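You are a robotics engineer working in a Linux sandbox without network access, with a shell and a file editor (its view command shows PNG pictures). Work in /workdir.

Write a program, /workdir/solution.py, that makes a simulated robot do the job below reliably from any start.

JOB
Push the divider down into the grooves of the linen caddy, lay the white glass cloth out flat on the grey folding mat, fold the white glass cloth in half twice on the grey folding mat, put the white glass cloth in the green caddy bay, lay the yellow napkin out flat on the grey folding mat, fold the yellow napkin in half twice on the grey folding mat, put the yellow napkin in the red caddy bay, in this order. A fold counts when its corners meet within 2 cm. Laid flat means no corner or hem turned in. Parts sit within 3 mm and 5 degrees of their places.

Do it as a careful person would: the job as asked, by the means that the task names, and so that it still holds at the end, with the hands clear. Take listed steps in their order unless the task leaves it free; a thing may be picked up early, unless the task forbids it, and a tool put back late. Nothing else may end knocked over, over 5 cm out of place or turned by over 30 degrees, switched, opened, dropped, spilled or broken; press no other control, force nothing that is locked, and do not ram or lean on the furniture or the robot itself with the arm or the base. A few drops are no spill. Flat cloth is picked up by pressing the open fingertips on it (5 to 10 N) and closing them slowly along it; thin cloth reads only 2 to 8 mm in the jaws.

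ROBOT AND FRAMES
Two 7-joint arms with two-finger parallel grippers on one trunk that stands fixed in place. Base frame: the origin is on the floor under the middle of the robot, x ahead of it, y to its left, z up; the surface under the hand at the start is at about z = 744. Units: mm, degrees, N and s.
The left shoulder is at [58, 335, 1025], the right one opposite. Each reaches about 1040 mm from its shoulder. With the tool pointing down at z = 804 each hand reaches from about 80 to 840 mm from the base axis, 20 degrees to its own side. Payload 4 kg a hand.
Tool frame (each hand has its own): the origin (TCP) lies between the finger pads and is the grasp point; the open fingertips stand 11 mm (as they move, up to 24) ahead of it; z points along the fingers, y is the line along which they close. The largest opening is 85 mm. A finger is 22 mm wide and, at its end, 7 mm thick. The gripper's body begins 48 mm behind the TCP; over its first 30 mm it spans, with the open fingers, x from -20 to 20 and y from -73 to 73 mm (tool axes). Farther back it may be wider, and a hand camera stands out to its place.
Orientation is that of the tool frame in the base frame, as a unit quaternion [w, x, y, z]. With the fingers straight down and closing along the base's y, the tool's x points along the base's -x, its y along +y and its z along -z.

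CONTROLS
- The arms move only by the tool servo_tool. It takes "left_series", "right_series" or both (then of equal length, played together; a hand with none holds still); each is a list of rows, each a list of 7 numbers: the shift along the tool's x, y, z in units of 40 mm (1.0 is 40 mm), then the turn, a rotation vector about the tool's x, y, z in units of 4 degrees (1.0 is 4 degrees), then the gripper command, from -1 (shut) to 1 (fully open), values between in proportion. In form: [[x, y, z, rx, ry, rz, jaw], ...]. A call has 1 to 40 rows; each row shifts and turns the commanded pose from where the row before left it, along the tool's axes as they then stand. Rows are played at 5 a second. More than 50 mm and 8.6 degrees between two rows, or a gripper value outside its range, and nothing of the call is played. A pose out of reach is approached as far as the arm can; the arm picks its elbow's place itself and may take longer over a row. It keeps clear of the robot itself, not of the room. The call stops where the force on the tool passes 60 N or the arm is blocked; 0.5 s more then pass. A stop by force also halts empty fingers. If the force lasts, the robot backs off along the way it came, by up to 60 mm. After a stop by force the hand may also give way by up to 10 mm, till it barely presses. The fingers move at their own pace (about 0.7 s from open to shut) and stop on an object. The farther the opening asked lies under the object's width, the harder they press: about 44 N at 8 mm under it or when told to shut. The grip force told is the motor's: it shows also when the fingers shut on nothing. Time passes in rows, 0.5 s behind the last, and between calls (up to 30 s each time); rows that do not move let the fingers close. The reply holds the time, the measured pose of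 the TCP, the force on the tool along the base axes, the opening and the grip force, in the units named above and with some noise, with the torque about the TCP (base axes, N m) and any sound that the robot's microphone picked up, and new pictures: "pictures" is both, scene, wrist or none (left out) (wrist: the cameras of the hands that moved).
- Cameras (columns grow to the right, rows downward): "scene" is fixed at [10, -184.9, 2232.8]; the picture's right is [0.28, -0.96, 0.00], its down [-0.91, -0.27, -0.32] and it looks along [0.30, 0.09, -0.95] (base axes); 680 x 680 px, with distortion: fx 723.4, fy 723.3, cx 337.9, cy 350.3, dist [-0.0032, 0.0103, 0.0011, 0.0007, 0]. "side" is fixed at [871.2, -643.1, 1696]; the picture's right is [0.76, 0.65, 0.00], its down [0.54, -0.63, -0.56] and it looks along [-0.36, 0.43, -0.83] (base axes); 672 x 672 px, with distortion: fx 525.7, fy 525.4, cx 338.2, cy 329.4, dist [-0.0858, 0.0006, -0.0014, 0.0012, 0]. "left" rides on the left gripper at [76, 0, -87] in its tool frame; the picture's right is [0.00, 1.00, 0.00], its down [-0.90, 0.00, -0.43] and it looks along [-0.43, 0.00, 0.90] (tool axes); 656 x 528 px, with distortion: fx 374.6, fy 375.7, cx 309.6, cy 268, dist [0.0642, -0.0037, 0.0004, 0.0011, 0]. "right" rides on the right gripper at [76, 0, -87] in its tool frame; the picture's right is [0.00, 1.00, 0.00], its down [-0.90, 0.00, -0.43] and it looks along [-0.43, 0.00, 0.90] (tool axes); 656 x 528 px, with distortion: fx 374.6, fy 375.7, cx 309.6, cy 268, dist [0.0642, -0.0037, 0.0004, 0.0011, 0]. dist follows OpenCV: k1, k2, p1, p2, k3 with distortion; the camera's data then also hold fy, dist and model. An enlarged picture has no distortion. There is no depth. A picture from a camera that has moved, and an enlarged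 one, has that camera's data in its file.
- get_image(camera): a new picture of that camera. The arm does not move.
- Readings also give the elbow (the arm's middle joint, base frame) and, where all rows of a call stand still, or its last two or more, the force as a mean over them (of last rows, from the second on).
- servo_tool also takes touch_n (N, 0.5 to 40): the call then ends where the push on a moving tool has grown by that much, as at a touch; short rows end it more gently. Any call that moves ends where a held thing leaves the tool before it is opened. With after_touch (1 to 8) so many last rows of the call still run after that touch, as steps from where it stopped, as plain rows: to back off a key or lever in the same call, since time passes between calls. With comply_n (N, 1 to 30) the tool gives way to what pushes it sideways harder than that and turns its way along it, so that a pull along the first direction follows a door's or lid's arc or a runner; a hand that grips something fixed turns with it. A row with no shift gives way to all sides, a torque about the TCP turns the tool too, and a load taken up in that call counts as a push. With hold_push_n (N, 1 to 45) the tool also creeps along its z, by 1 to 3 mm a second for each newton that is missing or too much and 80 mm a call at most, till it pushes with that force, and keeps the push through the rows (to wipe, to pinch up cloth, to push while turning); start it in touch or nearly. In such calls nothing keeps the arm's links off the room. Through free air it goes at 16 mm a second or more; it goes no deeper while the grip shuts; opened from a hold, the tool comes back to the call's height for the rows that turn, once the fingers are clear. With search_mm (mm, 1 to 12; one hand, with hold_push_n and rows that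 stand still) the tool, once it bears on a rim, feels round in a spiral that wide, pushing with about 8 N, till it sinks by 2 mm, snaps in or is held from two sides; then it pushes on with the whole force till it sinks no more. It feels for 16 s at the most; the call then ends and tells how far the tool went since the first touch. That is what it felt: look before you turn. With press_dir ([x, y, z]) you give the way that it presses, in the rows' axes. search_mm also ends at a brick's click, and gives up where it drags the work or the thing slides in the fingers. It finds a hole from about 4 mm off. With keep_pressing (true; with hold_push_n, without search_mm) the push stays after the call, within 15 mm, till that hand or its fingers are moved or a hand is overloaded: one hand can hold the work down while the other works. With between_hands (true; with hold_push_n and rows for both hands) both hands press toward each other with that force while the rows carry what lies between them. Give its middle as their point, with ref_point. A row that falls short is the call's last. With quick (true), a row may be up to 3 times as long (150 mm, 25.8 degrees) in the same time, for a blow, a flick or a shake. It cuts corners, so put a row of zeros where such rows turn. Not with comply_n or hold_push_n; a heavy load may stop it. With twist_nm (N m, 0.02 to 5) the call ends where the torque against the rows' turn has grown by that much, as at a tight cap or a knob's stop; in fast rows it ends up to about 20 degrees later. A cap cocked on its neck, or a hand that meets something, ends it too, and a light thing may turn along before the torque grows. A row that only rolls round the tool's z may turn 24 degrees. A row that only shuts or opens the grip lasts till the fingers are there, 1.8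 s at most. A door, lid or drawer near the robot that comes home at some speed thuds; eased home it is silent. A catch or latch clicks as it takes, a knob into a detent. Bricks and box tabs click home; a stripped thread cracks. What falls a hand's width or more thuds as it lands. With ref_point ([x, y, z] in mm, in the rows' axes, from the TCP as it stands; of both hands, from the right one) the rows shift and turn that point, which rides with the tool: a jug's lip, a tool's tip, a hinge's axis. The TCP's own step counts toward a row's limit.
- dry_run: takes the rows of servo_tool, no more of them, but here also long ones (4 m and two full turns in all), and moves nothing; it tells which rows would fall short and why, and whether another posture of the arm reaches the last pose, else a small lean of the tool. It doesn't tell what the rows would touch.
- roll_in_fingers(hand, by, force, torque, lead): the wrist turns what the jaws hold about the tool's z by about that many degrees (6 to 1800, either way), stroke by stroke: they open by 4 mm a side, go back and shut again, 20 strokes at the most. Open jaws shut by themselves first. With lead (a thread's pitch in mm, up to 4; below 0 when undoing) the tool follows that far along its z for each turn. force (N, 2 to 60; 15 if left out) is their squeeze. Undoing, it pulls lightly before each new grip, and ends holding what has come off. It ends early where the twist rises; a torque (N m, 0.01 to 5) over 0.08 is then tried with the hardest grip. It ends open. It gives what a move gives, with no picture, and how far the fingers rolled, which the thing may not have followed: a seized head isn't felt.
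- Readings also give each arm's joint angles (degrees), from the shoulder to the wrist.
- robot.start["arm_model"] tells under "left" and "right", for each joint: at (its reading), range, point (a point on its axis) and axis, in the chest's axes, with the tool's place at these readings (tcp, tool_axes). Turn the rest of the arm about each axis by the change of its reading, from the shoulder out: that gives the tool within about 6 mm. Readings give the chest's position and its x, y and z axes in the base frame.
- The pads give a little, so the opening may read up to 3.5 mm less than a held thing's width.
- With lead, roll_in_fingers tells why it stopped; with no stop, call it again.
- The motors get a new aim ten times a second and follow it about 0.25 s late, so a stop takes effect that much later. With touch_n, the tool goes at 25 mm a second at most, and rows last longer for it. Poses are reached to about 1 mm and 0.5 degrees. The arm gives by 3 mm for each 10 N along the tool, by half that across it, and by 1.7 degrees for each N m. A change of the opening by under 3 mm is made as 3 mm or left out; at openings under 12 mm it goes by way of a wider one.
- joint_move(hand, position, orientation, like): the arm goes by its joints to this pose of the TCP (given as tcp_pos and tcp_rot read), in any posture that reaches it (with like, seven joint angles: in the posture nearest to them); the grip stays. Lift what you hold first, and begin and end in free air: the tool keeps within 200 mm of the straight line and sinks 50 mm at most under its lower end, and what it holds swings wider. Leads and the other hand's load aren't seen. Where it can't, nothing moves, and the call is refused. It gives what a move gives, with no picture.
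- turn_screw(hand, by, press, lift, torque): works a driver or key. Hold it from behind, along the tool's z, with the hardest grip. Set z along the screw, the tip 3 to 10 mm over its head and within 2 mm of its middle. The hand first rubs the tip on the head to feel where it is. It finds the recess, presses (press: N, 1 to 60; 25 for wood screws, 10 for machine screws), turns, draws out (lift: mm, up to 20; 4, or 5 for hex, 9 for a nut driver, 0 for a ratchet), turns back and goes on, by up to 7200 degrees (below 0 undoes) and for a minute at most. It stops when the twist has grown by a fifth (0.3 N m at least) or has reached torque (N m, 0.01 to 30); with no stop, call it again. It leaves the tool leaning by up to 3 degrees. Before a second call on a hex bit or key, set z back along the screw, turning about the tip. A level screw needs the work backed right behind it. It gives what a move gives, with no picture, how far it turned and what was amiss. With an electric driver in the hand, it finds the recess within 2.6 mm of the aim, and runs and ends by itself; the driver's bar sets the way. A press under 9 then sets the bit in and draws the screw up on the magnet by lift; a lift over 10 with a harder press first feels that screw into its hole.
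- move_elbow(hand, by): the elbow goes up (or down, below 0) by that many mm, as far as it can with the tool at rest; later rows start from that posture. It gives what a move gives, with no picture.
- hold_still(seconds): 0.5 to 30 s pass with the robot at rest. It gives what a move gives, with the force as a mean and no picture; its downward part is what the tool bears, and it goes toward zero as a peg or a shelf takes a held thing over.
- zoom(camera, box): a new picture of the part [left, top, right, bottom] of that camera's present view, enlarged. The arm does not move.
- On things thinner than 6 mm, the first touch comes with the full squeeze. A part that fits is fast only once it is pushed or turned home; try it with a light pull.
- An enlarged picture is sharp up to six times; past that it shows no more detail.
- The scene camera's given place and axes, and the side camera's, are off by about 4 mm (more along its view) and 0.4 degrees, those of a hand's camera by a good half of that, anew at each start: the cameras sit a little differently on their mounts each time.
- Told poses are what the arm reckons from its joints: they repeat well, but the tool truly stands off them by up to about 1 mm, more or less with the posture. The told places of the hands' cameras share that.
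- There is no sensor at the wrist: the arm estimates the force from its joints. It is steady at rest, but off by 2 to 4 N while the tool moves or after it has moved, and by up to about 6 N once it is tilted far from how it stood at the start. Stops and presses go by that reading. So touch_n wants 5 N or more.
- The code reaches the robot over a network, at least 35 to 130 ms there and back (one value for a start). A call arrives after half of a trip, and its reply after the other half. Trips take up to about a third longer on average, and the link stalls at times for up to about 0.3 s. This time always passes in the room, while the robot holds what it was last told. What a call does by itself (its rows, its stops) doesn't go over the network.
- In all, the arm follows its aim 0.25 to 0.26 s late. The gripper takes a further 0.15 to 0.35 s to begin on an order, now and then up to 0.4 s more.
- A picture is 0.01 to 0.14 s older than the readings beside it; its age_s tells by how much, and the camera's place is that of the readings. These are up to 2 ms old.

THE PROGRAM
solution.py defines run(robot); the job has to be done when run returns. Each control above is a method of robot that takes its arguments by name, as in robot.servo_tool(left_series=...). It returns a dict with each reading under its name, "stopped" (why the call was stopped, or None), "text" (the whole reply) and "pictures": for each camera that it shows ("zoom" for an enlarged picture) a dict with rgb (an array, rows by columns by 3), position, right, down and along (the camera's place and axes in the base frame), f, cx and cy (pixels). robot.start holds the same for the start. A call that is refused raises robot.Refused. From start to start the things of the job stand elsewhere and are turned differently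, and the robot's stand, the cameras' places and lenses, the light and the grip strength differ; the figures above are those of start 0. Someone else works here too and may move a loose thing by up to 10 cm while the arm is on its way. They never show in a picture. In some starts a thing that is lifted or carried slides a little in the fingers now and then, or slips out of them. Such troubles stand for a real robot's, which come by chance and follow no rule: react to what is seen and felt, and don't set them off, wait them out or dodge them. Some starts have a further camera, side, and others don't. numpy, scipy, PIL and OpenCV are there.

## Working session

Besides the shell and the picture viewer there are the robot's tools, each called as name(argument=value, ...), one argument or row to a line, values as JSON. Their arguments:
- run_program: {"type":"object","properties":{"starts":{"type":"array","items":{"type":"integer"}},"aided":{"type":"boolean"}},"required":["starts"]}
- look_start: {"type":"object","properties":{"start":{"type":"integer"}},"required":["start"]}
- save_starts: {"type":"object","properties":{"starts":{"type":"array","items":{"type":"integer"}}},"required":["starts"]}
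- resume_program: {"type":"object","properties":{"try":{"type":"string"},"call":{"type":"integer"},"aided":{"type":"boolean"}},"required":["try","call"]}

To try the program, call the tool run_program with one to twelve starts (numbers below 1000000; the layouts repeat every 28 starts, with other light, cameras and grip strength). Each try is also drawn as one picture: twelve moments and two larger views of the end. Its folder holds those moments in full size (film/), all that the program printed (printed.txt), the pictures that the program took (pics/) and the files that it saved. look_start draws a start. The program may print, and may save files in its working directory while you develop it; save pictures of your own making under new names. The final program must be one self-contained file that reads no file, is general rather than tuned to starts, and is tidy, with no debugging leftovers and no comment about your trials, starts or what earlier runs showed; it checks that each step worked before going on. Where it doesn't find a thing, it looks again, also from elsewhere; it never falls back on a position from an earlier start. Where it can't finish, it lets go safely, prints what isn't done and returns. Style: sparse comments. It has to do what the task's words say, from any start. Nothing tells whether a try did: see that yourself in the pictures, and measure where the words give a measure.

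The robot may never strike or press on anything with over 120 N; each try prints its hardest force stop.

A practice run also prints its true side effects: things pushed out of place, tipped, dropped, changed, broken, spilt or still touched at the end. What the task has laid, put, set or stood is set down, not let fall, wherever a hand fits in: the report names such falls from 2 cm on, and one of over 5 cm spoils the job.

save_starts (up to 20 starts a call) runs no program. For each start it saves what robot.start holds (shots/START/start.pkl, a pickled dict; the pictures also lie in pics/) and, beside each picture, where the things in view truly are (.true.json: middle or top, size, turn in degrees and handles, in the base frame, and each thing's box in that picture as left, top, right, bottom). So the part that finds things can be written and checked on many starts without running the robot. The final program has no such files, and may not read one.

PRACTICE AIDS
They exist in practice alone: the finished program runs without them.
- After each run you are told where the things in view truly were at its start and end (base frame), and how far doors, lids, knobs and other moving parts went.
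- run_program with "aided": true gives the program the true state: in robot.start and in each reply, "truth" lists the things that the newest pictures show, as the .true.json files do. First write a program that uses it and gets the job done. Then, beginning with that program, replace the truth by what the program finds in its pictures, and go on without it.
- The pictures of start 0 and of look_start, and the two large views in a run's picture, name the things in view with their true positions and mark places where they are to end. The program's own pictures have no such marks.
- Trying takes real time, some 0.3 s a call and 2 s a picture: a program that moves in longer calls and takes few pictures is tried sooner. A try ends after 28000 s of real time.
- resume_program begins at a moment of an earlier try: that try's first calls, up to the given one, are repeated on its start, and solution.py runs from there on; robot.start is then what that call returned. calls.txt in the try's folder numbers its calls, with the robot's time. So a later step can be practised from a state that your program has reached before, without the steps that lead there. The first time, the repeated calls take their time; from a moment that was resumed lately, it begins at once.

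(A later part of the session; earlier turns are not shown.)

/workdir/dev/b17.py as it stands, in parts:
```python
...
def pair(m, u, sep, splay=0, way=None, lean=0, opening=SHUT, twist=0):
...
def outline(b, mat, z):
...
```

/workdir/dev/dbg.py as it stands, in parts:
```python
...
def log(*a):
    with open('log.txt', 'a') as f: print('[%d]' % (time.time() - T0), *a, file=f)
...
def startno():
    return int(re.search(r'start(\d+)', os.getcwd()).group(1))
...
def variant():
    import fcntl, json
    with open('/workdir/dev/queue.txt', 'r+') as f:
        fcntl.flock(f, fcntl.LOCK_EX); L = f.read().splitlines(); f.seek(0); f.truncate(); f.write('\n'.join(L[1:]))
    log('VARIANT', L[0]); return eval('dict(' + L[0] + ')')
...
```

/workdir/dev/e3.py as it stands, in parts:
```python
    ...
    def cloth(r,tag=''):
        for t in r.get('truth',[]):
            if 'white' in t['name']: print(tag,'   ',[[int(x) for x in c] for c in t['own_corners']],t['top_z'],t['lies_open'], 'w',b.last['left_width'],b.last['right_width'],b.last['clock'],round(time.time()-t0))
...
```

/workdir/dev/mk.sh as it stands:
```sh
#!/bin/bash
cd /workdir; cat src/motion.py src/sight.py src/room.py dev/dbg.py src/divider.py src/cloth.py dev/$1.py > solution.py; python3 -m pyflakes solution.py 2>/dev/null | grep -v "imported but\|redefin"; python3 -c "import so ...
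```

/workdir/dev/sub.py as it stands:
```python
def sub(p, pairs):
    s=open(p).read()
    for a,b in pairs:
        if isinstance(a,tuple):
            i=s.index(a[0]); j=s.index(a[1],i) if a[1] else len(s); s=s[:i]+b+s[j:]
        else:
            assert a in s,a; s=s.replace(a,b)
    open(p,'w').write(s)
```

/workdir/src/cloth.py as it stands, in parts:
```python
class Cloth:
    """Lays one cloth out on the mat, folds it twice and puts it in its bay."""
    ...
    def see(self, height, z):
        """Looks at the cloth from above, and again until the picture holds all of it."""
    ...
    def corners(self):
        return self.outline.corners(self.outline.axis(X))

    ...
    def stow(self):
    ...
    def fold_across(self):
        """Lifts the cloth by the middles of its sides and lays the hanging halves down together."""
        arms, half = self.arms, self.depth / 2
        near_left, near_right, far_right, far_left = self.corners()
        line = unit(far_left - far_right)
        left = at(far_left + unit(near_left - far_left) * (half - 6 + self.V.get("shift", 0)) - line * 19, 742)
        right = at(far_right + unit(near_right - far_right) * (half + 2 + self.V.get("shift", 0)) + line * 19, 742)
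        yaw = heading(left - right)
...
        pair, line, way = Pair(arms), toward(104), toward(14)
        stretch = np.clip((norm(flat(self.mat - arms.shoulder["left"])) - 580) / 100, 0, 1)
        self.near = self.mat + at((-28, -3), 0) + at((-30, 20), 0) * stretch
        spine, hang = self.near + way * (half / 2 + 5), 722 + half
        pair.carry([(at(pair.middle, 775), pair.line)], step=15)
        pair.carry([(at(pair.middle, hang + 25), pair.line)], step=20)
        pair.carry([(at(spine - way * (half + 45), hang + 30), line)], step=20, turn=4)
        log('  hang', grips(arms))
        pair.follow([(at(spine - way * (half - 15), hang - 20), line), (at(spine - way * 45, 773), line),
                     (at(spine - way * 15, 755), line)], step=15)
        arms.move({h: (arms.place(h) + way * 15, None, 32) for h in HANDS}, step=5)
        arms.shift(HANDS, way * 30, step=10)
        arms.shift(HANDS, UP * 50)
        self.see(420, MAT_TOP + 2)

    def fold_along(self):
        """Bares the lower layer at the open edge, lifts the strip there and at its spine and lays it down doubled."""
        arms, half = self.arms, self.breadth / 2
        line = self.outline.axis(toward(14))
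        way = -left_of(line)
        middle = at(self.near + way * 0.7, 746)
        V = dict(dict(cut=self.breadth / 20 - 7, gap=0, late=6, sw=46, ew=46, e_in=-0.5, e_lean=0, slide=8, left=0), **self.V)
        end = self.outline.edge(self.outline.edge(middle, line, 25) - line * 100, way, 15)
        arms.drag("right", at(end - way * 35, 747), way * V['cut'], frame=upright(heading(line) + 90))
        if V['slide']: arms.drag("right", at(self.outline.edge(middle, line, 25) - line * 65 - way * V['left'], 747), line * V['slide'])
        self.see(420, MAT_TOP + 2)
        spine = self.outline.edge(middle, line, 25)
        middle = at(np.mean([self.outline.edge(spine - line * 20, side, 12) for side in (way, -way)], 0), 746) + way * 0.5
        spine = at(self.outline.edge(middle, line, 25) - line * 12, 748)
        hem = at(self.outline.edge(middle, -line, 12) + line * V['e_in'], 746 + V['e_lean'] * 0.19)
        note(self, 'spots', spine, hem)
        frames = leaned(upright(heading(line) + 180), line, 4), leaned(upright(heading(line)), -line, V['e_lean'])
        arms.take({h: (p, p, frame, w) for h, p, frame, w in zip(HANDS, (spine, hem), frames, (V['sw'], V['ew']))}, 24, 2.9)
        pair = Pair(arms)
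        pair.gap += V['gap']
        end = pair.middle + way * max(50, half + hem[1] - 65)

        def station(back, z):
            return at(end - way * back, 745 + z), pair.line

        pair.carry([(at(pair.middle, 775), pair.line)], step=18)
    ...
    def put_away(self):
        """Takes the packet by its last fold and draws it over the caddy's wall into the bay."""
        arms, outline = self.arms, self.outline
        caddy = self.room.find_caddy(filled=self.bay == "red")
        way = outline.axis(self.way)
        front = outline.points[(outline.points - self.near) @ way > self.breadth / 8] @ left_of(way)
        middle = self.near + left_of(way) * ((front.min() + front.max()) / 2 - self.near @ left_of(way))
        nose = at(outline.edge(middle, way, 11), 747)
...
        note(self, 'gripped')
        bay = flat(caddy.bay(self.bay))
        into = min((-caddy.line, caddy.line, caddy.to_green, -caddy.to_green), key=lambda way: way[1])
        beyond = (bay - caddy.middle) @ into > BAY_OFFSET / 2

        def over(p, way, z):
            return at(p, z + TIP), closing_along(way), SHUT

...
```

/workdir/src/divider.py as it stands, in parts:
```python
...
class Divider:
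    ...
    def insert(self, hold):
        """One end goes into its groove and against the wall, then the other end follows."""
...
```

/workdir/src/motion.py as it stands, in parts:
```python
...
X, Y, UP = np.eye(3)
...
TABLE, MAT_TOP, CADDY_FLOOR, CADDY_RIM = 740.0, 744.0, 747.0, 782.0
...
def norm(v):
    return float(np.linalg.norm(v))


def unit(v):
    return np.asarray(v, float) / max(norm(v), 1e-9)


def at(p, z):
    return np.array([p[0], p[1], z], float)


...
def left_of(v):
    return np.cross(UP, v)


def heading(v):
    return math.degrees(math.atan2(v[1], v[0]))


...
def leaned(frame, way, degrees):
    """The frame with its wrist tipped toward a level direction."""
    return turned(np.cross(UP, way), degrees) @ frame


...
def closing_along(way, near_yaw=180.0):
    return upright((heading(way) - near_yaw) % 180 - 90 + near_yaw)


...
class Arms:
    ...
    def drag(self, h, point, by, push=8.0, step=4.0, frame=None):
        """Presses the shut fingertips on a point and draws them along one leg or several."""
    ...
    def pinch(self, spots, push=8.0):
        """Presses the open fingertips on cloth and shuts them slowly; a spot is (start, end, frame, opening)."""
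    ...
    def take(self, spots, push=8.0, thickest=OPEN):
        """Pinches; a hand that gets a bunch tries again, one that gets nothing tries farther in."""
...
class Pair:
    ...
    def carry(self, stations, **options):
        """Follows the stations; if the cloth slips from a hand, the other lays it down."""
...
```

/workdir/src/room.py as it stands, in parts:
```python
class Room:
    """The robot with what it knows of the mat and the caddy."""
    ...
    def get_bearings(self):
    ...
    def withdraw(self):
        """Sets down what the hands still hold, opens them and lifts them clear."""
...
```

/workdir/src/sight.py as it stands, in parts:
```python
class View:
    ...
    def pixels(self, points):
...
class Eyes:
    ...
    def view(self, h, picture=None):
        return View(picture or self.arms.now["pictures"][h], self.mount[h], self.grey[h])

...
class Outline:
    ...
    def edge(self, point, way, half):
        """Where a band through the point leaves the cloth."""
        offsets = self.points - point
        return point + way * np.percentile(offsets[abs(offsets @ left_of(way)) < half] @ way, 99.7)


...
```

```bash
cd /workdir
cat > /tmp/ed.py <<'EOF'
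import sys; sys.path.insert(0,'/workdir/dev')
from sub import sub
sub('/workdir/src/cloth.py',[
(('        line = unit(far_left - far_right)\n','        yaw = heading(left - right)'),
'''        line = unit(far_left - far_right)
        left, right = (at(self.outline.edge((near + far) / 2 + unit(far - near) * beyond, out, 10) - out * 22, 742)
                       for near, far, out, beyond in ((near_left, far_left, line, 2.5), (near_right, far_right, -line, 1)))
'''),
('''        pair.carry([(at(spine - way * (half + 45), hang + 30), line)], step=20, turn=4)''',
'''        pair.gap += self.V.get('t1', 6)
        pair.carry([(at(pair.middle, hang + 25), pair.line), (at(spine - way * (half + 45), hang + 30), line)], step=20, turn=4)'''),
('late=6, sw=46','late=8, soff=0, sw=46'),('slide=8, left','slide=4, left'),
("- line * 12, 748)","- line * 12 + way * V['soff'], 748)"),
("(V['sw'], V['ew']))}, 24, 2.9)","(V['sw'], V['ew']))}, 24)"),
('''arms.take({"right": (nose - way * 7 + UP * 2.3, nose - way * 22, leaned(closing_along(way), way, 9), 30)}, 12)''',
'''arms.pinch({"right": (nose - way * 2 + UP * 2.3, nose - way * (22 + self.V.get('pre', 0)), leaned(closing_along(way), way, self.V.get('nl', 9)), 40)}, self.V.get('nf', 12))'''),
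])
EOF
python3 /tmp/ed.py && cat > dev/e52.py <<'EOF'

def shots(c, tag):
    import pickle
    b = c.arms; v = c.eyes.view('right'); px = v.pixels(c.near); r = 150
    zr = b.robot.zoom(camera='right', box=[int(max(0, px[0] - r)), int(max(0, px[1] - r * .8)), int(min(655, px[0] + r)), int(min(527, px[1] + r * .8))])
    pickle.dump(dict(C=corners(b, c.colour), way=c.way, colour=c.colour, near=c.near, picture=dict(v.picture), zoom=dict(zr['pictures']['zoom']), mount=c.eyes.mount['right'], grey=v.grey), open('close_%s_%s%d.pkl' % (c.colour, tag, b.now['clock']), 'wb'))
_sq = Cloth.square_up
def sq(c):
    shots(c, 'fold'); _sq(c)
    v = c.way; u = left_of(v); M = np.array([-v, -u]).T; b = c.arms; W = c.depth / 2; L = c.breadth / 2
    C = corners(b, c.colour); G = (C - C.mean(0)) @ M
    fan = (G[0, 1] + G[3, 1] - G[1, 1] - G[2, 1]) / 2
    if max(norm(p - q) for p in C for q in C) < 45 and abs(fan + 1) > 8:
        d = -(fan + 1); log('NUDGE', round(d))
        top = (C[0] + C[3]) / 2
        b.drag('right', at(top + u * (W - 25) + v * (32 - fan * W / L * .8), 751), -v * d * (W - 25) / L - u * d * (L - 32) / L, 6, 3)
        c.see(350, MAT_TOP + 7); _sq(c)
    return True
Cloth.square_up = sq
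STARTS = [0, 2, 5, 7, 8, 9, 10, 11, 13, 15, 22, 24]
def run(robot):
    room = Room(robot); room.get_bearings(); n = STARTS.index(startno() % 28)
    for k, args in enumerate((('white', 280, 360, 'green'), ('yellow', 302, 299, 'red'))):
        c = Cloth(room, *args)
        c.V = dict(slide=(0, 4)[n % 2], pre=(0, 7)[(n // 2 + k) % 2], nf=(12, 22)[(n // 4 + n + k) % 2], soff=k * (-8, -8, -4)[n % 3])
        log('VARIANT', c.colour, c.V)
        if k == 0: c.V['x'] = 0
        try: c.stow()
        except (Trouble, robot.Refused) as t: log('TROUBLE', repr(t)); room.withdraw()
    room.withdraw()
_lf = Cloth.lies_flat
def lf(c):
    c.lays = getattr(c, 'lays', 0) + 1
    return _lf(c) or c.lays > 1
Cloth.lies_flat = lf
EOF
dev/mk.sh e52; sed -n '/def fold_across/,/def square_up/p' src/cloth.py
```

```text
    def fold_across(self):
        """Lifts the cloth by the middles of its sides and lays the hanging halves down together."""
        arms, half = self.arms, self.depth / 2
        near_left, near_right, far_right, far_left = self.corners()
        line = unit(far_left - far_right)
        left, right = (at(self.outline.edge((near + far) / 2 + unit(far - near) * beyond, out, 10) - out * 22, 742)
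                       for near, far, out, beyond in ((near_left, far_left, line, 2.5), (near_right, far_right, -line, 1)))
        yaw = heading(left - right)
        arms.take({"left": (left, left, upright(yaw + 180), 46), "right": (right, right, upright(yaw), 46)})
        pair, line, way = Pair(arms), toward(104), toward(14)
        stretch = np.clip((norm(flat(self.mat - arms.shoulder["left"])) - 580) / 100, 0, 1)
        self.near = self.mat + at((-28, -3), 0) + at((-30, 20), 0) * stretch
        spine, hang = self.near + way * (half / 2 + 5), 722 + half
        pair.carry([(at(pair.middle, 775), pair.line)], step=15)
        pair.carry([(at(pair.middle, hang + 25), pair.line)], step=20)
        pair.gap += self.V.get('t1', 6)
        pair.carry([(at(pair.middle, hang + 25), pair.line), (at(spine - way * (half + 45), hang + 30), line)], step=20, turn=4)
        log('  hang', grips(arms))
        pair.follow([(at(spine - way * (half - 15), hang - 20), line), (at(spine - way * 45, 773), line),
                     (at(spine - way * 15, 755), line)], step=15)
        arms.move({h: (arms.place(h) + way * 15, None, 32) for h in HANDS}, step=5)
        arms.shift(HANDS, way * 30, step=10)
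        arms.shift(HANDS, UP * 50)
        self.see(420, MAT_TOP + 2)

    def fold_along(self):
        """Bares the lower layer at the open edge, lifts the strip there and at its spine and lays it down doubled."""
        arms, half = self.arms, self.breadth / 2
        line = self.outline.axis(toward(14))
        way = -left_of(line)
        middle = at(self.near + way * 0.7, 746)
        V = dict(dict(cut=self.breadth / 20 - 7, gap=0, late=8, soff=0, sw=46, ew=46, e_in=-0.5, e_lean=0, slide=4, left=0), **self.V)
        end = self.outline.edge(self.outline.edge(middle, line, 25) - line * 100, way, 15)
        arms.drag("right", at(end - way * 35, 747), way * V['cut'], frame=upright(heading(line) + 90))
        if V['slide']: arms.drag("right", at(self.outline.edge(middle, line, 25) - line * 65 - way * V['left'], 747), line * V['slide'])
        self.see(420, MAT_TOP + 2)
        spine = self.outline.edge(middle, line, 25)
        middle = at(np.mean([self.outline.edge(spine - line * 20, side, 12) for side in (way, -way)], 0), 746) + way * 0.5
        spine = at(self.outline.edge(middle, line, 25) - line * 12 + way * V['soff'], 748)
        hem = at(self.outline.edge(middle, -line, 12) + line * V['e_in'], 746 + V['e_lean'] * 0.19)
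        note(self, 'spots', spine, hem)
        frames = leaned(upright(heading(line) + 180), line, 4), leaned(upright(heading(line)), -line, V['e_lean'])
        arms.take({h: (p, p, frame, w) for h, p, frame, w in zip(HANDS, (spine, hem), frames, (V['sw'], V['ew']))}, 24)
        pair = Pair(arms)
        pair.gap += V['gap']
        end = pair.middle + way * max(50, half + hem[1] - 65)

        def station(back, z):
            return at(end - way * back, 745 + z), pair.line

        pair.carry([(at(pair.middle, 775), pair.line)], step=18)
        pair.carry([(at(pair.middle, 762 + half), pair.line)], step=18)
        pair.gap += V['late']
        pair.carry([(at(pair.middle, 762 + half), pair.line), station(half + 95, half + 17)], step=18)
        hang_note(self, way)
        pair.follow([station(half + 70, half - 15), station(half + 25, half - 22), station(25, 28), station(0, 10)], step=14)
        self.way = way; note(self, 'draped')
        arms.grip(HANDS, 26)
        pair.gap += 56
        pair.follow([(*station(0, 20), 0, 26), (*station(0, 70), 0, 26)], step=12)
        self.room.park("left")
        self.room.park("right")
        self.near, self.way = end - way * half / 2, way
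        self.see(350, MAT_TOP + 7)

    def square_up(self):
```

```bash
cd /workdir && python3 - <<'EOF'
import sys; sys.path.insert(0,'/workdir/dev')
from sub import sub
sub('/workdir/src/cloth.py',[("        pair.gap += V['gap']\n","        way = -left_of(pair.line)\n")])
EOF
dev/mk.sh e52
```

```text
(no output)
```

run_program(
  starts=[0,2,5,7,8,9,10,11,13,15,22,24],
  aided=true,
)

```text
start 0: the program ran to its end; ended at 456 s after 177 calls; force stops 0; side effects: none; picture: runs/058_start0/film.png
truly, at the start (base frame, mm): linen caddy middle [555.0, -443.0, 761.0], turned 88.0 degrees; divider middle [758.0, 33.0, 781.0], turned -91.0 degrees; white glass cloth middle [471.0, 290.0, 742.0], its own corners [[336.0, 484.0, 741.0], [319.0, 124.0, 738.0], [597.0, 101.0, 745.0], [615.0, 462.0, 741.0]], 100% lying open; grey folding mat top [535.0, -45.0, 744.0], turned -90.0 degrees; green caddy bay top [655.0, -447.0, 747.0], turned 88.0 degrees; yellow napkin middle [695.0, 288.0, 741.0], its own corners [[524.0, 430.0, 741.0], [553.0, 129.0, 745.0], [856.0, 152.0, 741.0], [826.0, 453.0, 742.0]], 100% lying open; red caddy bay top [455.0, -439.0, 747.0], turned 88.0 degrees; slotted rest middle [758.0, 33.0, 752.0], turned -91.0 degrees
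truly, at the end (base frame, mm): linen caddy middle [555.0, -443.0, 761.0], turned 88.0 degrees; divider middle [758.0, 33.0, 781.0], turned -91.0 degrees; white glass cloth middle [663.0, -432.0, 753.0], its own corners [[565.0, -363.0, 749.0], [578.0, -359.0, 748.0], [664.0, -338.0, 776.0], [697.0, -337.0, 787.0]], 31% lying open; grey folding mat top [535.0, -45.0, 744.0], turned -90.0 degrees; green caddy bay top [655.0, -447.0, 747.0], turned 88.0 degrees; yellow napkin middle [535.0, -4.0, 751.0], its own corners [[418.0, 22.0, 745.0], [416.0, 20.0, 745.0], [506.0, 95.0, 745.0], [555.0, 95.0, 755.0]], 32% lying open; red caddy bay top [455.0, -439.0, 747.0], turned 88.0 degrees; slotted rest middle [758.0, 33.0, 752.0], turned -91.0 degrees

start 2: the program ran to its end; ended at 463 s after 184 calls; force stops 0; side effects: none; picture: runs/058_start2/film.png
truly, at the start (base frame, mm): linen caddy middle [530.0, -530.0, 761.0], turned -96.0 degrees; divider middle [734.0, -129.0, 781.0], turned -87.0 degrees; white glass cloth middle [439.0, 223.0, 741.0], its own corners [[290.0, 407.0, 741.0], [298.0, 47.0, 744.0], [579.0, 44.0, 748.0], [570.0, 405.0, 741.0]], 100% lying open; grey folding mat top [485.0, -145.0, 744.0], turned -90.0 degrees; green caddy bay top [430.0, -520.0, 747.0], turned -96.0 degrees; yellow napkin middle [729.0, 182.0, 741.0], its own corners [[581.0, 348.0, 741.0], [564.0, 46.0, 745.0], [867.0, 23.0, 741.0], [884.0, 325.0, 742.0]], 100% lying open; red caddy bay top [629.0, -540.0, 747.0], turned -96.0 degrees; slotted rest middle [734.0, -129.0, 752.0], turned -87.0 degrees
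truly, at the end (base frame, mm): linen caddy middle [530.0, -530.0, 761.0], turned -96.0 degrees; divider middle [734.0, -129.0, 781.0], turned -87.0 degrees; white glass cloth middle [580.0, -357.0, 766.0], its own corners [[453.0, -255.0, 745.0], [604.0, -354.0, 745.0], [608.0, -349.0, 748.0], [489.0, -222.0, 745.0]], 38% lying open; grey folding mat top [485.0, -145.0, 744.0], turned -90.0 degrees; green caddy bay top [430.0, -520.0, 747.0], turned -96.0 degrees; yellow napkin middle [628.0, -505.0, 763.0], its own corners [[550.0, -457.0, 748.0], [530.0, -484.0, 747.0], [666.0, -392.0, 746.0], [657.0, -395.0, 771.0]], 32% lying open; red caddy bay top [629.0, -540.0, 747.0], turned -96.0 degrees; leaflet middle [864.0, -420.0, 873.0], turned -90.0 degrees

start 5: the program ran to its end; ended at 500 s after 194 calls; force stops 0; side effects: none; picture: runs/058_start5/film.png
truly, at the start (base frame, mm): linen caddy middle [632.0, -492.0, 761.0], turned -97.0 degrees; divider middle [831.0, -66.0, 781.0], turned -92.0 degrees; white glass cloth middle [527.0, 323.0, 741.0], its own corners [[378.0, 507.0, 741.0], [387.0, 146.0, 741.0], [667.0, 144.0, 742.0], [657.0, 506.0, 741.0]], 100% lying open; grey folding mat top [585.0, -95.0, 744.0], turned -90.0 degrees; green caddy bay top [533.0, -479.0, 747.0], turned -97.0 degrees; yellow napkin middle [749.0, 239.0, 741.0], its own corners [[602.0, 406.0, 741.0], [584.0, 105.0, 746.0], [886.0, 79.0, 741.0], [905.0, 381.0, 742.0]], 100% lying open; red caddy bay top [731.0, -505.0, 747.0], turned -97.0 degrees
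truly, at the end (base frame, mm): linen caddy middle [632.0, -492.0, 761.0], turned -97.0 degrees; divider middle [831.0, -66.0, 781.0], turned -92.0 degrees; white glass cloth middle [535.0, -486.0, 751.0], its own corners [[477.0, -392.0, 751.0], [481.0, -398.0, 748.0], [483.0, -394.0, 750.0], [492.0, -391.0, 751.0]], 26% lying open; grey folding mat top [585.0, -95.0, 744.0], turned -90.0 degrees; green caddy bay top [533.0, -479.0, 747.0], turned -97.0 degrees; yellow napkin middle [745.0, -490.0, 754.0], its own corners [[627.0, -426.0, 748.0], [650.0, -426.0, 747.0], [826.0, -406.0, 782.0], [818.0, -413.0, 766.0]], 34% lying open; red caddy bay top [731.0, -505.0, 747.0], turned -97.0 degrees; leaflet middle [964.0, -370.0, 873.0], turned -90.0 degrees

start 7: the program ran to its end; ended at 480 s after 197 calls; force stops 0; side effects: none; picture: runs/058_start7/film.png
truly, at the start (base frame, mm): linen caddy middle [581.0, -443.0, 761.0], turned -95.0 degrees; divider middle [755.0, -75.0, 781.0], turned -82.0 degrees; white glass cloth middle [482.0, 376.0, 741.0], its own corners [[370.0, 585.0, 741.0], [312.0, 229.0, 734.0], [585.0, 174.0, 743.0], [644.0, 530.0, 741.0]], 100% lying open; grey folding mat top [535.0, -45.0, 744.0], turned -90.0 degrees; green caddy bay top [481.0, -435.0, 747.0], turned -95.0 degrees; yellow napkin middle [729.0, 317.0, 740.0], its own corners [[606.0, 501.0, 741.0], [547.0, 205.0, 741.0], [844.0, 140.0, 741.0], [902.0, 437.0, 742.0]], 100% lying open; red caddy bay top [681.0, -452.0, 747.0], turned -95.0 degrees; slotted rest middle [755.0, -75.0, 752.0], turned -82.0 degrees
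truly, at the end (base frame, mm): linen caddy middle [581.0, -443.0, 761.0], turned -95.0 degrees; divider middle [755.0, -75.0, 781.0], turned -82.0 degrees; white glass cloth middle [489.0, -427.0, 753.0], its own corners [[436.0, -340.0, 753.0], [448.0, -344.0, 748.0], [444.0, -327.0, 748.0], [433.0, -326.0, 751.0]], 28% lying open; grey folding mat top [535.0, -45.0, 744.0], turned -90.0 degrees; green caddy bay top [481.0, -435.0, 747.0], turned -95.0 degrees; yellow napkin middle [676.0, -463.0, 752.0], its own corners [[605.0, -380.0, 748.0], [608.0, -399.0, 748.0], [603.0, -397.0, 748.0], [611.0, -391.0, 748.0]], 26% lying open; red caddy bay top [681.0, -452.0, 747.0], turned -95.0 degrees; leaflet middle [914.0, -352.0, 873.0], turned -89.0 degrees

start 8: the program ran to its end; ended at 506 s after 203 calls; force stops 0; side effects: none; picture: runs/058_start8/film.png
truly, at the start (base frame, mm): linen caddy middle [484.0, -579.0, 761.0], turned -92.0 degrees; divider middle [662.0, -155.0, 781.0], turned -79.0 degrees; white glass cloth middle [376.0, 200.0, 741.0], its own corners [[197.0, 332.0, 706.0], [292.0, -10.0, 745.0], [561.0, 69.0, 742.0], [448.0, 412.0, 741.0]], 100% lying open; grey folding mat top [435.0, -195.0, 744.0], turned -90.0 degrees; green caddy bay top [384.0, -576.0, 747.0], turned -92.0 degrees; yellow napkin middle [655.0, 148.0, 741.0], its own corners [[500.0, 307.0, 741.0], [496.0, 5.0, 746.0], [800.0, -5.0, 741.0], [804.0, 297.0, 742.0]], 100% lying open; red caddy bay top [583.0, -582.0, 747.0], turned -92.0 degrees; leaflet middle [814.0, -479.0, 873.0], turned -90.0 degrees; slotted rest middle [662.0, -155.0, 752.0], turned -79.0 degrees
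truly, at the end (base frame, mm): linen caddy middle [484.0, -579.0, 761.0], turned -92.0 degrees; divider middle [662.0, -155.0, 781.0], turned -79.0 degrees; white glass cloth middle [375.0, -563.0, 752.0], its own corners [[291.0, -516.0, 765.0], [307.0, -480.0, 748.0], [308.0, -475.0, 750.0], [312.0, -473.0, 752.0]], 28% lying open; grey folding mat top [435.0, -195.0, 744.0], turned -90.0 degrees; green caddy bay top [384.0, -576.0, 747.0], turned -92.0 degrees; yellow napkin middle [601.0, -560.0, 757.0], its own corners [[496.0, -507.0, 749.0], [514.0, -508.0, 748.0], [601.0, -469.0, 789.0], [635.0, -483.0, 786.0]], 31% lying open; red caddy bay top [583.0, -582.0, 747.0], turned -92.0 degrees; leaflet middle [814.0, -479.0, 873.0], turned -90.0 degrees

start 9: the program ran to its end; ended at 467 s after 189 calls; force stops 0; side effects: none; picture: runs/058_start9/film.png
truly, at the start (base frame, mm): linen caddy middle [516.0, -378.0, 761.0], turned -87.0 degrees; divider middle [706.0, -34.0, 781.0], turned -92.0 degrees; white glass cloth middle [408.0, 357.0, 741.0], its own corners [[255.0, 530.0, 720.0], [281.0, 171.0, 741.0], [560.0, 188.0, 747.0], [526.0, 548.0, 741.0]], 100% lying open; grey folding mat top [485.0, 5.0, 744.0], turned -90.0 degrees; green caddy bay top [416.0, -383.0, 747.0], turned -87.0 degrees; yellow napkin middle [656.0, 383.0, 741.0], its own corners [[463.0, 492.0, 741.0], [545.0, 201.0, 745.0], [839.0, 278.0, 741.0], [756.0, 569.0, 742.0]], 100% lying open; red caddy bay top [616.0, -373.0, 747.0], turned -87.0 degrees; slotted rest middle [706.0, -34.0, 752.0], turned -92.0 degrees; leaflet middle [857.0, -289.0, 873.0], turned -92.0 degrees
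truly, at the end (base frame, mm): linen caddy middle [516.0, -378.0, 761.0], turned -87.0 degrees; divider middle [706.0, -34.0, 781.0], turned -92.0 degrees; white glass cloth middle [418.0, -383.0, 751.0], its own corners [[337.0, -303.0, 752.0], [349.0, -308.0, 748.0], [354.0, -301.0, 749.0], [352.0, -297.0, 751.0]], 27% lying open; grey folding mat top [485.0, 5.0, 744.0], turned -90.0 degrees; green caddy bay top [416.0, -383.0, 747.0], turned -87.0 degrees; yellow napkin middle [620.0, -351.0, 755.0], its own corners [[510.0, -309.0, 747.0], [519.0, -307.0, 747.0], [679.0, -260.0, 786.0], [674.0, -260.0, 787.0]], 34% lying open; red caddy bay top [616.0, -373.0, 747.0], turned -87.0 degrees; leaflet middle [857.0, -289.0, 873.0], turned -92.0 degrees; slotted rest middle [706.0, -34.0, 752.0], turned -92.0 degrees

start 10: the program ran to its end; ended at 472 s after 193 calls; force stops 0; side effects: none; picture: runs/058_start10/film.png
truly, at the start (base frame, mm): linen caddy middle [524.0, -465.0, 761.0], turned -83.0 degrees; divider middle [711.0, -80.0, 781.0], turned -93.0 degrees; white glass cloth middle [422.0, 290.0, 741.0], its own corners [[274.0, 474.0, 741.0], [281.0, 114.0, 741.0], [561.0, 111.0, 750.0], [553.0, 472.0, 741.0]], 100% lying open; grey folding mat top [485.0, -95.0, 744.0], turned -90.0 degrees; green caddy bay top [424.0, -477.0, 747.0], turned -83.0 degrees; yellow napkin middle [688.0, 261.0, 741.0], its own corners [[512.0, 397.0, 741.0], [552.0, 97.0, 746.0], [854.0, 131.0, 741.0], [814.0, 431.0, 742.0]], 100% lying open; red caddy bay top [623.0, -452.0, 747.0], turned -83.0 degrees; slotted rest middle [711.0, -80.0, 752.0], turned -93.0 degrees
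truly, at the end (base frame, mm): linen caddy middle [524.0, -465.0, 761.0], turned -83.0 degrees; divider middle [711.0, -80.0, 781.0], turned -93.0 degrees; white glass cloth middle [426.0, -480.0, 751.0], its own corners [[346.0, -403.0, 752.0], [355.0, -410.0, 748.0], [354.0, -403.0, 750.0], [357.0, -397.0, 751.0]], 27% lying open; grey folding mat top [485.0, -95.0, 744.0], turned -90.0 degrees; green caddy bay top [424.0, -477.0, 747.0], turned -83.0 degrees; yellow napkin middle [627.0, -426.0, 756.0], its own corners [[522.0, -389.0, 749.0], [527.0, -389.0, 748.0], [562.0, -350.0, 767.0], [651.0, -323.0, 796.0]], 33% lying open; red caddy bay top [623.0, -452.0, 747.0], turned -83.0 degrees; leaflet middle [855.0, -385.0, 873.0], turned -90.0 degrees

start 11: the program ran to its end; ended at 434 s after 171 calls; force stops 0; side effects: none; picture: runs/058_start11/film.png
truly, at the start (base frame, mm): linen caddy middle [528.0, -486.0, 761.0], turned -80.0 degrees; divider middle [715.0, -19.0, 781.0], turned -75.0 degrees; white glass cloth middle [453.0, 321.0, 741.0], its own corners [[297.0, 499.0, 741.0], [320.0, 139.0, 741.0], [600.0, 148.0, 741.0], [576.0, 509.0, 741.0]], 100% lying open; grey folding mat top [485.0, -95.0, 744.0], turned -90.0 degrees; green caddy bay top [429.0, -503.0, 747.0], turned -80.0 degrees; yellow napkin middle [661.0, 326.0, 740.0], its own corners [[515.0, 493.0, 741.0], [495.0, 192.0, 741.0], [798.0, 166.0, 741.0], [817.0, 468.0, 742.0]], 100% lying open; red caddy bay top [626.0, -469.0, 747.0], turned -80.0 degrees; slotted rest middle [715.0, -19.0, 752.0], turned -75.0 degrees
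truly, at the end (base frame, mm): linen caddy middle [528.0, -486.0, 761.0], turned -80.0 degrees; divider middle [715.0, -19.0, 781.0], turned -75.0 degrees; white glass cloth middle [434.0, -504.0, 752.0], its own corners [[351.0, -429.0, 752.0], [359.0, -435.0, 748.0], [359.0, -429.0, 749.0], [364.0, -425.0, 751.0]], 27% lying open; grey folding mat top [485.0, -95.0, 744.0], turned -90.0 degrees; green caddy bay top [429.0, -503.0, 747.0], turned -80.0 degrees; yellow napkin middle [633.0, -441.0, 755.0], its own corners [[517.0, -422.0, 748.0], [521.0, -420.0, 747.0], [604.0, -361.0, 784.0], [638.0, -366.0, 782.0]], 32% lying open; red caddy bay top [626.0, -469.0, 747.0], turned -80.0 degrees; leaflet middle [864.0, -378.0, 873.0], turned -91.0 degrees

start 13: the program ran to its end; ended at 423 s after 167 calls; force stops 0; side effects: none; picture: runs/058_start13/film.png
truly, at the start (base frame, mm): linen caddy middle [479.0, -484.0, 761.0], turned -80.0 degrees; divider middle [658.0, -112.0, 781.0], turned -103.0 degrees; white glass cloth middle [384.0, 290.0, 741.0], its own corners [[221.0, 462.0, 740.0], [258.0, 103.0, 746.0], [538.0, 123.0, 744.0], [500.0, 482.0, 741.0]], 100% lying open; grey folding mat top [435.0, -95.0, 744.0], turned -90.0 degrees; green caddy bay top [381.0, -501.0, 747.0], turned -80.0 degrees; yellow napkin middle [615.0, 311.0, 740.0], its own corners [[423.0, 422.0, 741.0], [502.0, 131.0, 741.0], [797.0, 204.0, 741.0], [717.0, 496.0, 742.0]], 100% lying open; red caddy bay top [578.0, -468.0, 747.0], turned -80.0 degrees; slotted rest middle [658.0, -112.0, 752.0], turned -103.0 degrees; leaflet middle [814.0, -370.0, 873.0], turned -90.0 degrees
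truly, at the end (base frame, mm): linen caddy middle [479.0, -484.0, 761.0], turned -80.0 degrees; divider middle [658.0, -112.0, 781.0], turned -103.0 degrees; white glass cloth middle [383.0, -506.0, 751.0], its own corners [[300.0, -430.0, 750.0], [306.0, -436.0, 748.0], [306.0, -432.0, 750.0], [316.0, -427.0, 751.0]], 27% lying open; grey folding mat top [435.0, -95.0, 744.0], turned -90.0 degrees; green caddy bay top [381.0, -501.0, 747.0], turned -80.0 degrees; yellow napkin middle [577.0, -444.0, 754.0], its own corners [[459.0, -424.0, 750.0], [475.0, -418.0, 747.0], [538.0, -363.0, 771.0], [557.0, -355.0, 797.0]], 35% lying open; red caddy bay top [578.0, -468.0, 747.0], turned -80.0 degrees; leaflet middle [814.0, -370.0, 873.0], turned -90.0 degrees; slotted rest middle [658.0, -112.0, 752.0], turned -103.0 degrees

start 15: the program ran to its end; ended at 448 s after 189 calls; force stops 0; side effects: none; picture: runs/058_start15/film.png
truly, at the start (base frame, mm): linen caddy middle [539.0, -430.0, 761.0], turned -94.0 degrees; divider middle [716.0, -49.0, 781.0], turned -82.0 degrees; white glass cloth middle [408.0, 311.0, 741.0], its own corners [[276.0, 507.0, 741.0], [258.0, 147.0, 726.0], [532.0, 120.0, 745.0], [554.0, 481.0, 742.0]], 100% lying open; grey folding mat top [485.0, -45.0, 744.0], turned -90.0 degrees; green caddy bay top [440.0, -423.0, 747.0], turned -94.0 degrees; yellow napkin middle [679.0, 338.0, 740.0], its own corners [[506.0, 477.0, 741.0], [539.0, 177.0, 741.0], [842.0, 204.0, 741.0], [808.0, 505.0, 742.0]], 100% lying open; red caddy bay top [639.0, -436.0, 747.0], turned -94.0 degrees; slotted rest middle [716.0, -49.0, 752.0], turned -82.0 degrees; leaflet middle [864.0, -320.0, 873.0], turned -90.0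 degrees
truly, at the end (base frame, mm): linen caddy middle [539.0, -430.0, 761.0], turned -94.0 degrees; divider middle [716.0, -49.0, 781.0], turned -82.0 degrees; white glass cloth middle [443.0, -427.0, 751.0], its own corners [[371.0, -340.0, 751.0], [386.0, -342.0, 748.0], [386.0, -339.0, 750.0], [389.0, -333.0, 751.0]], 27% lying open; grey folding mat top [485.0, -45.0, 744.0], turned -90.0 degrees; green caddy bay top [440.0, -423.0, 747.0], turned -94.0 degrees; yellow napkin middle [639.0, -447.0, 754.0], its own corners [[563.0, -364.0, 748.0], [586.0, -382.0, 747.0], [569.0, -381.0, 748.0], [571.0, -371.0, 748.0]], 26% lying open; red caddy bay top [639.0, -436.0, 747.0], turned -94.0 degrees; leaflet middle [864.0, -320.0, 873.0], turned -90.0 degrees

start 22: the program ran to its end; ended at 469 s after 184 calls; force stops 0; side effects: none; picture: runs/058_start22/film.png
truly, at the start (base frame, mm): linen caddy middle [514.0, -555.0, 761.0], turned -108.0 degrees; divider middle [733.0, -21.0, 781.0], turned -79.0 degrees; white glass cloth middle [410.0, 273.0, 741.0], its own corners [[283.0, 473.0, 741.0], [257.0, 114.0, 722.0], [528.0, 79.0, 745.0], [561.0, 439.0, 742.0]], 100% lying open; grey folding mat top [485.0, -95.0, 744.0], turned -90.0 degrees; green caddy bay top [419.0, -524.0, 747.0], turned -108.0 degrees; yellow napkin middle [649.0, 278.0, 740.0], its own corners [[500.0, 443.0, 741.0], [486.0, 140.0, 741.0], [789.0, 120.0, 741.0], [803.0, 423.0, 742.0]], 100% lying open; red caddy bay top [609.0, -587.0, 747.0], turned -108.0 degrees; slotted rest middle [733.0, -21.0, 752.0], turned -79.0 degrees; leaflet middle [862.0, -360.0, 873.0], turned -89.0 degrees
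truly, at the end (base frame, mm): linen caddy middle [514.0, -555.0, 761.0], turned -108.0 degrees; divider middle [733.0, -21.0, 781.0], turned -79.0 degrees; white glass cloth middle [438.0, -510.0, 755.0], its own corners [[357.0, -411.0, 755.0], [363.0, -414.0, 748.0], [554.0, -483.0, 787.0], [479.0, -429.0, 773.0]], 35% lying open; grey folding mat top [485.0, -95.0, 744.0], turned -90.0 degrees; green caddy bay top [419.0, -524.0, 747.0], turned -108.0 degrees; yellow napkin middle [630.0, -574.0, 756.0], its own corners [[533.0, -491.0, 768.0], [546.0, -493.0, 762.0], [706.0, -503.0, 787.0], [731.0, -504.0, 794.0]], 33% lying open; red caddy bay top [609.0, -587.0, 747.0], turned -108.0 degrees; leaflet middle [862.0, -360.0, 873.0], turned -89.0 degrees

start 24: the program ran to its end; ended at 434 s after 183 calls; force stops 0; side effects: none; picture: runs/058_start24/film.png
truly, at the start (base frame, mm): linen caddy middle [523.0, -538.0, 761.0], turned -86.0 degrees; divider middle [714.0, -101.0, 781.0], turned -97.0 degrees; white glass cloth middle [425.0, 253.0, 741.0], its own corners [[253.0, 402.0, 716.0], [324.0, 52.0, 747.0], [599.0, 106.0, 743.0], [516.0, 458.0, 741.0]], 100% lying open; grey folding mat top [485.0, -145.0, 744.0], turned -90.0 degrees; green caddy bay top [423.0, -545.0, 747.0], turned -86.0 degrees; yellow napkin middle [714.0, 201.0, 741.0], its own corners [[610.0, 397.0, 741.0], [523.0, 107.0, 741.0], [812.0, 14.0, 741.0], [899.0, 304.0, 742.0]], 100% lying open; red caddy bay top [623.0, -531.0, 747.0], turned -86.0 degrees; leaflet middle [857.0, -443.0, 873.0], turned -92.0 degrees; slotted rest middle [714.0, -101.0, 752.0], turned -97.0 degrees
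truly, at the end (base frame, mm): linen caddy middle [523.0, -538.0, 761.0], turned -86.0 degrees; divider middle [714.0, -101.0, 781.0], turned -97.0 degrees; white glass cloth middle [422.0, -545.0, 752.0], its own corners [[325.0, -495.0, 747.0], [355.0, -469.0, 748.0], [353.0, -465.0, 750.0], [359.0, -459.0, 751.0]], 28% lying open; grey folding mat top [485.0, -145.0, 744.0], turned -90.0 degrees; green caddy bay top [423.0, -545.0, 747.0], turned -86.0 degrees; yellow napkin middle [631.0, -509.0, 754.0], its own corners [[507.0, -471.0, 747.0], [519.0, -470.0, 747.0], [691.0, -412.0, 793.0], [686.0, -415.0, 793.0]], 34% lying open; red caddy bay top [623.0, -531.0, 747.0], turned -86.0 degrees; leaflet middle [857.0, -443.0, 873.0], turned -92.0 degrees
```

```bash
cd /workdir; cat > dev/f6.sh <<'EOF'
#!/bin/bash
for d in $(ls -d /workdir/runs/$1_start* | sort -V); do [ -n "$2" ] && [[ ! " $2 " =~ " ${d##*_start} " ]] && continue; echo "== ${d##*_start} "; awk '/  hang \[\(.*\)\]$/{g=1;next} g{print; g=0; next} /spots|judge/{s=1} /hang s|gripped/{s=0} s&&/pinch|RETAKE|spots/{print; next} /VARIANT|TROUBLE|SPREAD|Error|NUDGE|SLIP|flat\?|REACH|judge|RETAKE|REDO/{print}' $d/log.txt | grep -vE "gate|down a|draped|released" | sed 's/^\[[0-9]*\] //; s/len.*t [0-9]*//; s/ at \[.*//; s/^white //; s/^yellow //; s/z \[.*//; s/VARIANT//; s/(8[45][^)]*), //; s/SPREAD/>/' | tr -d ",':" | cut -c1-100; done
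EOF
dev/f6.sh 058
```

```text
== 0 
 white {slide 0 pre 0 nf 12 soff 0}
flat? [341 277 362 273] 0.981 [102 103 95 101]
see gapL [4 4] gapR [6 10]  
spots gapL [12 -3] gapR [2 3]  [[120 3] [-11 2]]
  pinch [(4.8 10.1) (1.5 44.0)]
judge -0.8 47.1 1.196
  pinch [(2.1 44.0)]
 yellow {slide 0 pre 7 nf 22 soff -8}
flat? [281 297 301 295] 0.952 [95 92 92 94]
see gapL [10 0] gapR [5 5]  
spots gapL [15 -5] gapR [2 0]  [[133 -3] [-4 3]]
  pinch [(6.0 35.3) (1.5 44.1)]
judge -4.8 37.9 1.201
  pinch [(0.0 36.0)]
== 2 
 white {slide 4 pre 0 nf 22 soff 0}
flat? [347 274 363 275] 0.982 [104 99 100 97]
see gapL [4 6] gapR [5 14]  
spots gapL [7 1] gapR [3 10]  [[118 2] [-13 2]]
  pinch [(2.1 43.7) (2.1 44.0)]
see a [-1 -4 2 3] b [9 1 0 -10] > 19
judge 2.8 8.1 0.995
  pinch [(0.0 35.9)]
gripped a [-5 -3 3 4] b [12 -1 -1 -10] > 24
see a [-9 -2 4 7] b [10 -1 0 -9] > 24
see a [-9 -2 4 7] b [10 -1 0 -9] > 24
 yellow {slide 4 pre 7 nf 12 soff -8}
flat? [288 294 299 293] 0.943 [91 92 97 94]
see gapL [16 22] gapR [38 4]  
spots gapL [24 4] gapR [38 -3]  [[128 -5] [-7 -4]]
  pinch [(2.3 44.4) (3.7 43.8)]
see a [1 -30 14 15] b [11 36 -22 -25] > 76
judge -0.3 12.6 0.964
  pinch [(1.6 43.9)]
gripped a [-5 -29 19 15] b [11 35 -22 -24] > 74
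== 5 
 white {slide 0 pre 7 nf 12 soff 0}
flat? [342 270 362 275] 0.981 [106 108 100 102]
see gapL [-3 8] gapR [8 13]  
spots gapL [7 0] gapR [6 7]  [[116 0] [-15 -2]]
  pinch [(1.9 41.8) (1.9 41.8)]
see a [-2 -1 1 2] b [6 3 1 -9] > 16
judge -0.4 4.9 0.978
  pinch [(5.9 12.4)]
gripped a [-2 -1 1 2] b [6 3 1 -9] > 16
see a [1 -4 0 4] b [6 2 0 -8] > 15
 yellow {slide 0 pre 0 nf 22 soff -4}
flat? [282 279 297 292] 0.885 [97 92 99 93]
flat? [296 293 293 285] 0.949 [92 101 101 97]
see gapL [8 5] gapR [6 -1]  
spots gapL [12 1] gapR [4 -5]  [[131 -1] [-7 3]]
  pinch [(1.6 41.9) (1.6 41.3)]
judge -4.3 92.0 1.295
  pinch [(1.9 41.5)]
== 7 
 white {slide 4 pre 7 nf 22 soff 0}
flat? [348 275 362 277] 0.988 [96 106 99 101]
see gapL [-2 11] gapR [4 14]  
spots gapL [6 3] gapR [3 9]  [[119 2] [-13 1]]
  pinch [(2.0 24.2) (2.0 24.1)]
see a [7 -13 2 4] b [-3 -10 0 12] > 28
judge 5.2 15.1 1.031
NUDGE -11
see a [8 -15 2 5] b [0 -8 -1 10] > 26
judge 8.0 12.8 1.022
  pinch [(2.0 25.1)]
gripped a [5 -13 4 5] b [-1 -8 -1 10] > 25
see a [-6 -9 8 8] b [4 -9 -3 8] > 24
 yellow {slide 4 pre 0 nf 12 soff -8}
flat? [290 296 301 292] 0.952 [92 95 100 91]
see gapL [8 0] gapR [1 4]  
spots gapL [13 -6] gapR [-1 1]  [[131 -5] [-7 2]]
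  pinch [(8.2 13.7) (2.0 25.2)]
see a [23 -15 -12 4] b [-12 2 12 -2] > 42
judge 12.0 10.1 0.972
NUDGE 13
see a [23 -15 -12 4] b [-5 0 9 -4] > 39
judge 11.4 5.3 0.975
  pinch [(4.7 3.9)]
gripped a [18 -11 -9 2] b [-4 -1 9 -3] > 30
see a [12 -7 -6 1] b [3 -2 3 -4] > 19
== 8 
 white {slide 0 pre 0 nf 22 soff 0}
flat? [348 272 364 271] 0.985 [97 106 100 95]
see gapL [4 6] gapR [1 12]  
spots gapL [8 3] gapR [0 7]  [[118 1] [-13 1]]
  pinch [(3.2 21.0) (2.4 20.8)]
see a [4 -5 -1 2] b [-5 2 2 1] > 12
judge 2.1 9.5 1.008
  pinch [(1.9 21.3)]
gripped a [-14 1 5 8] b [16 -4 -5 -6] > 31
see a [-30 6 11 13] b [13 -2 -3 -7] > 50
 yellow {slide 0 pre 7 nf 12 soff -8}
flat? [289 279 297 292] 0.898 [96 95 98 93]
flat? [291 290 284 288] 0.931 [97 105 102 99]
see gapL [13 3] gapR [8 6]  
spots gapL [16 -3] gapR [5 0]  [[130 -6] [-8 2]]
  pinch [(2.4 20.3) (1.6 20.9)]
judge -4.3 28.8 1.14
  pinch [(1.9 21.0)]
== 9 
 white {slide 4 pre 0 nf 12 soff 0}
flat? [351 275 363 272] 0.979 [100 104 97 100]
see gapL [-5 9] gapR [5 16]  
spots gapL [-1 5] gapR [3 14]  [[118 3] [-14 3]]
  pinch [(2.0 22.3) (2.5 22.1)]
see a [5 -12 1 6] b [3 5 -5 -3] > 20
judge 3.3 2.8 1.012
  pinch [(5.9 11.4)]
gripped a [2 -11 3 6] b [6 4 -6 -4] > 19
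see a [0 -6 1 5] b [11 -1 -6 -4] > 17
 yellow {slide 4 pre 7 nf 22 soff -4}
flat? [293 290 300 297] 0.956 [98 97 101 93]
see gapL [3 17] gapR [36 22]  
spots gapL [6 12] gapR [33 20]  [[135 0] [-2 0]]
  pinch [(1.7 22.0) (10.4 21.3)]
judge 5.5 -16.0 1.392
  pinch [(2.0 21.9)]
== 10 
 white {slide 0 pre 7 nf 22 soff 0}
flat? [343 278 363 274] 0.993 [107 106 97 102]
see gapL [3 6] gapR [5 13]  
spots gapL [8 -1] gapR [3 7]  [[119 0] [-12 1]]
  pinch [(2.0 26.6) (2.0 27.0)]
see a [4 -10 1 5] b [0 3 1 -4] > 17
judge 2.4 3.2 0.994
  pinch [(5.9 13.9)]
gripped a [3 -10 1 6] b [1 3 1 -4] > 18
see a [1 -7 0 6] b [7 -1 -1 -5] > 13
 yellow {slide 0 pre 0 nf 12 soff -8}
flat? [284 297 300 296] 0.952 [90 92 97 92]
see gapL [8 1] gapR [2 5]  
spots gapL [14 -5] gapR [0 -1]  [[132 -5] [-5 2]]
  pinch [(5.6 18.1) (0.0 22.1)]
  RETAKE [right]
  pinch [(5.2 18.0) (1.6 27.4)]
judge 35.0 -1.3 1.217
  pinch [(2.0 26.6)]
== 11 
 white {slide 4 pre 7 nf 12 soff 0}
flat? [343 276 363 274] 0.984 [108 103 98 102]
see gapL [4 4] gapR [5 11]  
spots gapL [10 -3] gapR [0 7]  [[119 0] [-12 0]]
  pinch [(1.9 26.0) (1.9 26.7)]
see a [3 -7 2 3] b [5 3 2 -9] > 15
judge 1.4 2.7 0.984
  pinch [(4.3 27.2)]
gripped a [3 -7 2 3] b [5 3 2 -9] > 15
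see a [2 -6 0 3] b [7 0 -1 -6] > 14
 yellow {slide 4 pre 0 nf 22 soff -8}
flat? [291 300 300 297] 0.964 [94 92 96 92]
see gapL [1 4] gapR [2 3]  
spots gapL [8 -3] gapR [0 -1]  [[135 -5] [-2 1]]
  pinch [(8.4 26.7) (1.1 27.1)]
judge -1.4 31.6 1.156
  pinch [(1.9 26.9)]
== 13 
 white {slide 0 pre 0 nf 12 soff 0}
flat? [344 277 363 276] 0.974 [100 98 97 99]
see gapL [-4 8] gapR [6 13]  
spots gapL [8 1] gapR [4 7]  [[117 1] [-13 -1]]
  pinch [(2.1 43.2) (2.1 42.9)]
see a [1 -3 1 2] b [6 3 2 -11] > 17
judge 1.1 4.0 0.983
  pinch [(4.0 42.8)]
gripped a [-1 -3 2 2] b [6 4 2 -12] > 18
see a [2 -5 -1 3] b [7 2 1 -10] > 16
 yellow {slide 0 pre 7 nf 22 soff -4}
flat? [296 298 300 298] 0.969 [88 93 98 95]
see gapL [5 8] gapR [5 6]  
spots gapL [11 2] gapR [3 1]  [[133 -1] [-5 2]]
  pinch [(1.5 42.9) (1.5 42.3)]
judge -0.4 -14.2 1.378
  pinch [(1.5 42.6)]
== 15 
 white {slide 4 pre 0 nf 22 soff 0}
flat? [342 278 363 272] 0.981 [104 97 97 98]
see gapL [-4 6] gapR [7 14]  
spots gapL [3 0] gapR [4 9]  [[116 1] [-15 -1]]
  pinch [(1.9 38.7) (1.9 38.7)]
see a [1 -4 0 4] b [7 0 0 -6] > 13
judge 1.0 6.6 0.991
  pinch [(4.0 38.6)]
gripped a [-6 -2 3 6] b [12 -2 -2 -7] > 23
see a [-2 -3 0 6] b [12 -3 -3 -6] > 19
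 yellow {slide 4 pre 7 nf 12 soff -8}
flat? [281 295 299 297] 0.949 [90 97 94 97]
see gapL [9 0] gapR [1 3]  
spots gapL [16 -7] gapR [-1 -1]  [[130 -4] [-7 3]]
  pinch [(2.9 38.4) (1.6 38.7)]
see a [18 -17 -12 10] b [-3 -3 9 -4] > 34
judge 12.8 6.8 0.956
  pinch [(4.8 8.3)]
gripped a [17 -15 -11 9] b [-2 -3 9 -4] > 32
see a [10 -7 -7 3] b [10 -14 3 1] > 29
== 22 
 white {slide 0 pre 7 nf 12 soff 0}
flat? [353 273 363 274] 0.991 [92 106 100 97]
see gapL [5 7] gapR [7 12]  
spots gapL [14 -1] gapR [5 4]  [[121 2] [-11 0]]
  pinch [(2.0 24.4) (2.0 24.9)]
judge 3.8 91.7 1.359
  pinch [(4.0 2.8)]
 yellow {slide 0 pre 0 nf 22 soff -8}
flat? [284 296 298 295] 0.95 [92 104 97 97]
see gapL [5 19] gapR [39 22]  
spots gapL [10 13] gapR [36 17]  [[133 -2] [-4 -4]]
  pinch [(1.6 25.4) (1.6 24.5)]
judge -3.7 83.6 1.325
  pinch [(2.0 24.8)]
== 24 
 white {slide 4 pre 7 nf 22 soff 0}
flat? [346 276 362 273] 0.979 [103 105 97 99]
see gapL [1 6] gapR [6 13]  
spots gapL [11 -1] gapR [3 7]  [[118 1] [-12 0]]
  pinch [(2.1 44.0) (2.1 43.7)]
see a [2 -4 1 2] b [5 2 1 -9] > 14
judge 1.2 3.6 0.976
  pinch [(6.7 32.1)]
gripped a [-9 1 3 4] b [13 -1 -1 -11] > 28
see a [-21 3 7 12] b [25 -7 -5 -12] > 50
 yellow {slide 4 pre 0 nf 12 soff -4}
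flat? [288 299 300 293] 0.957 [88 97 97 93]
see gapL [5 2] gapR [6 1]  
spots gapL [11 -4] gapR [2 -4]  [[135 1] [-3 3]]
  pinch [(2.1 15.2) (1.3 43.6)]
judge -4.0 85.5 1.326
  pinch [(1.7 43.6)]
```

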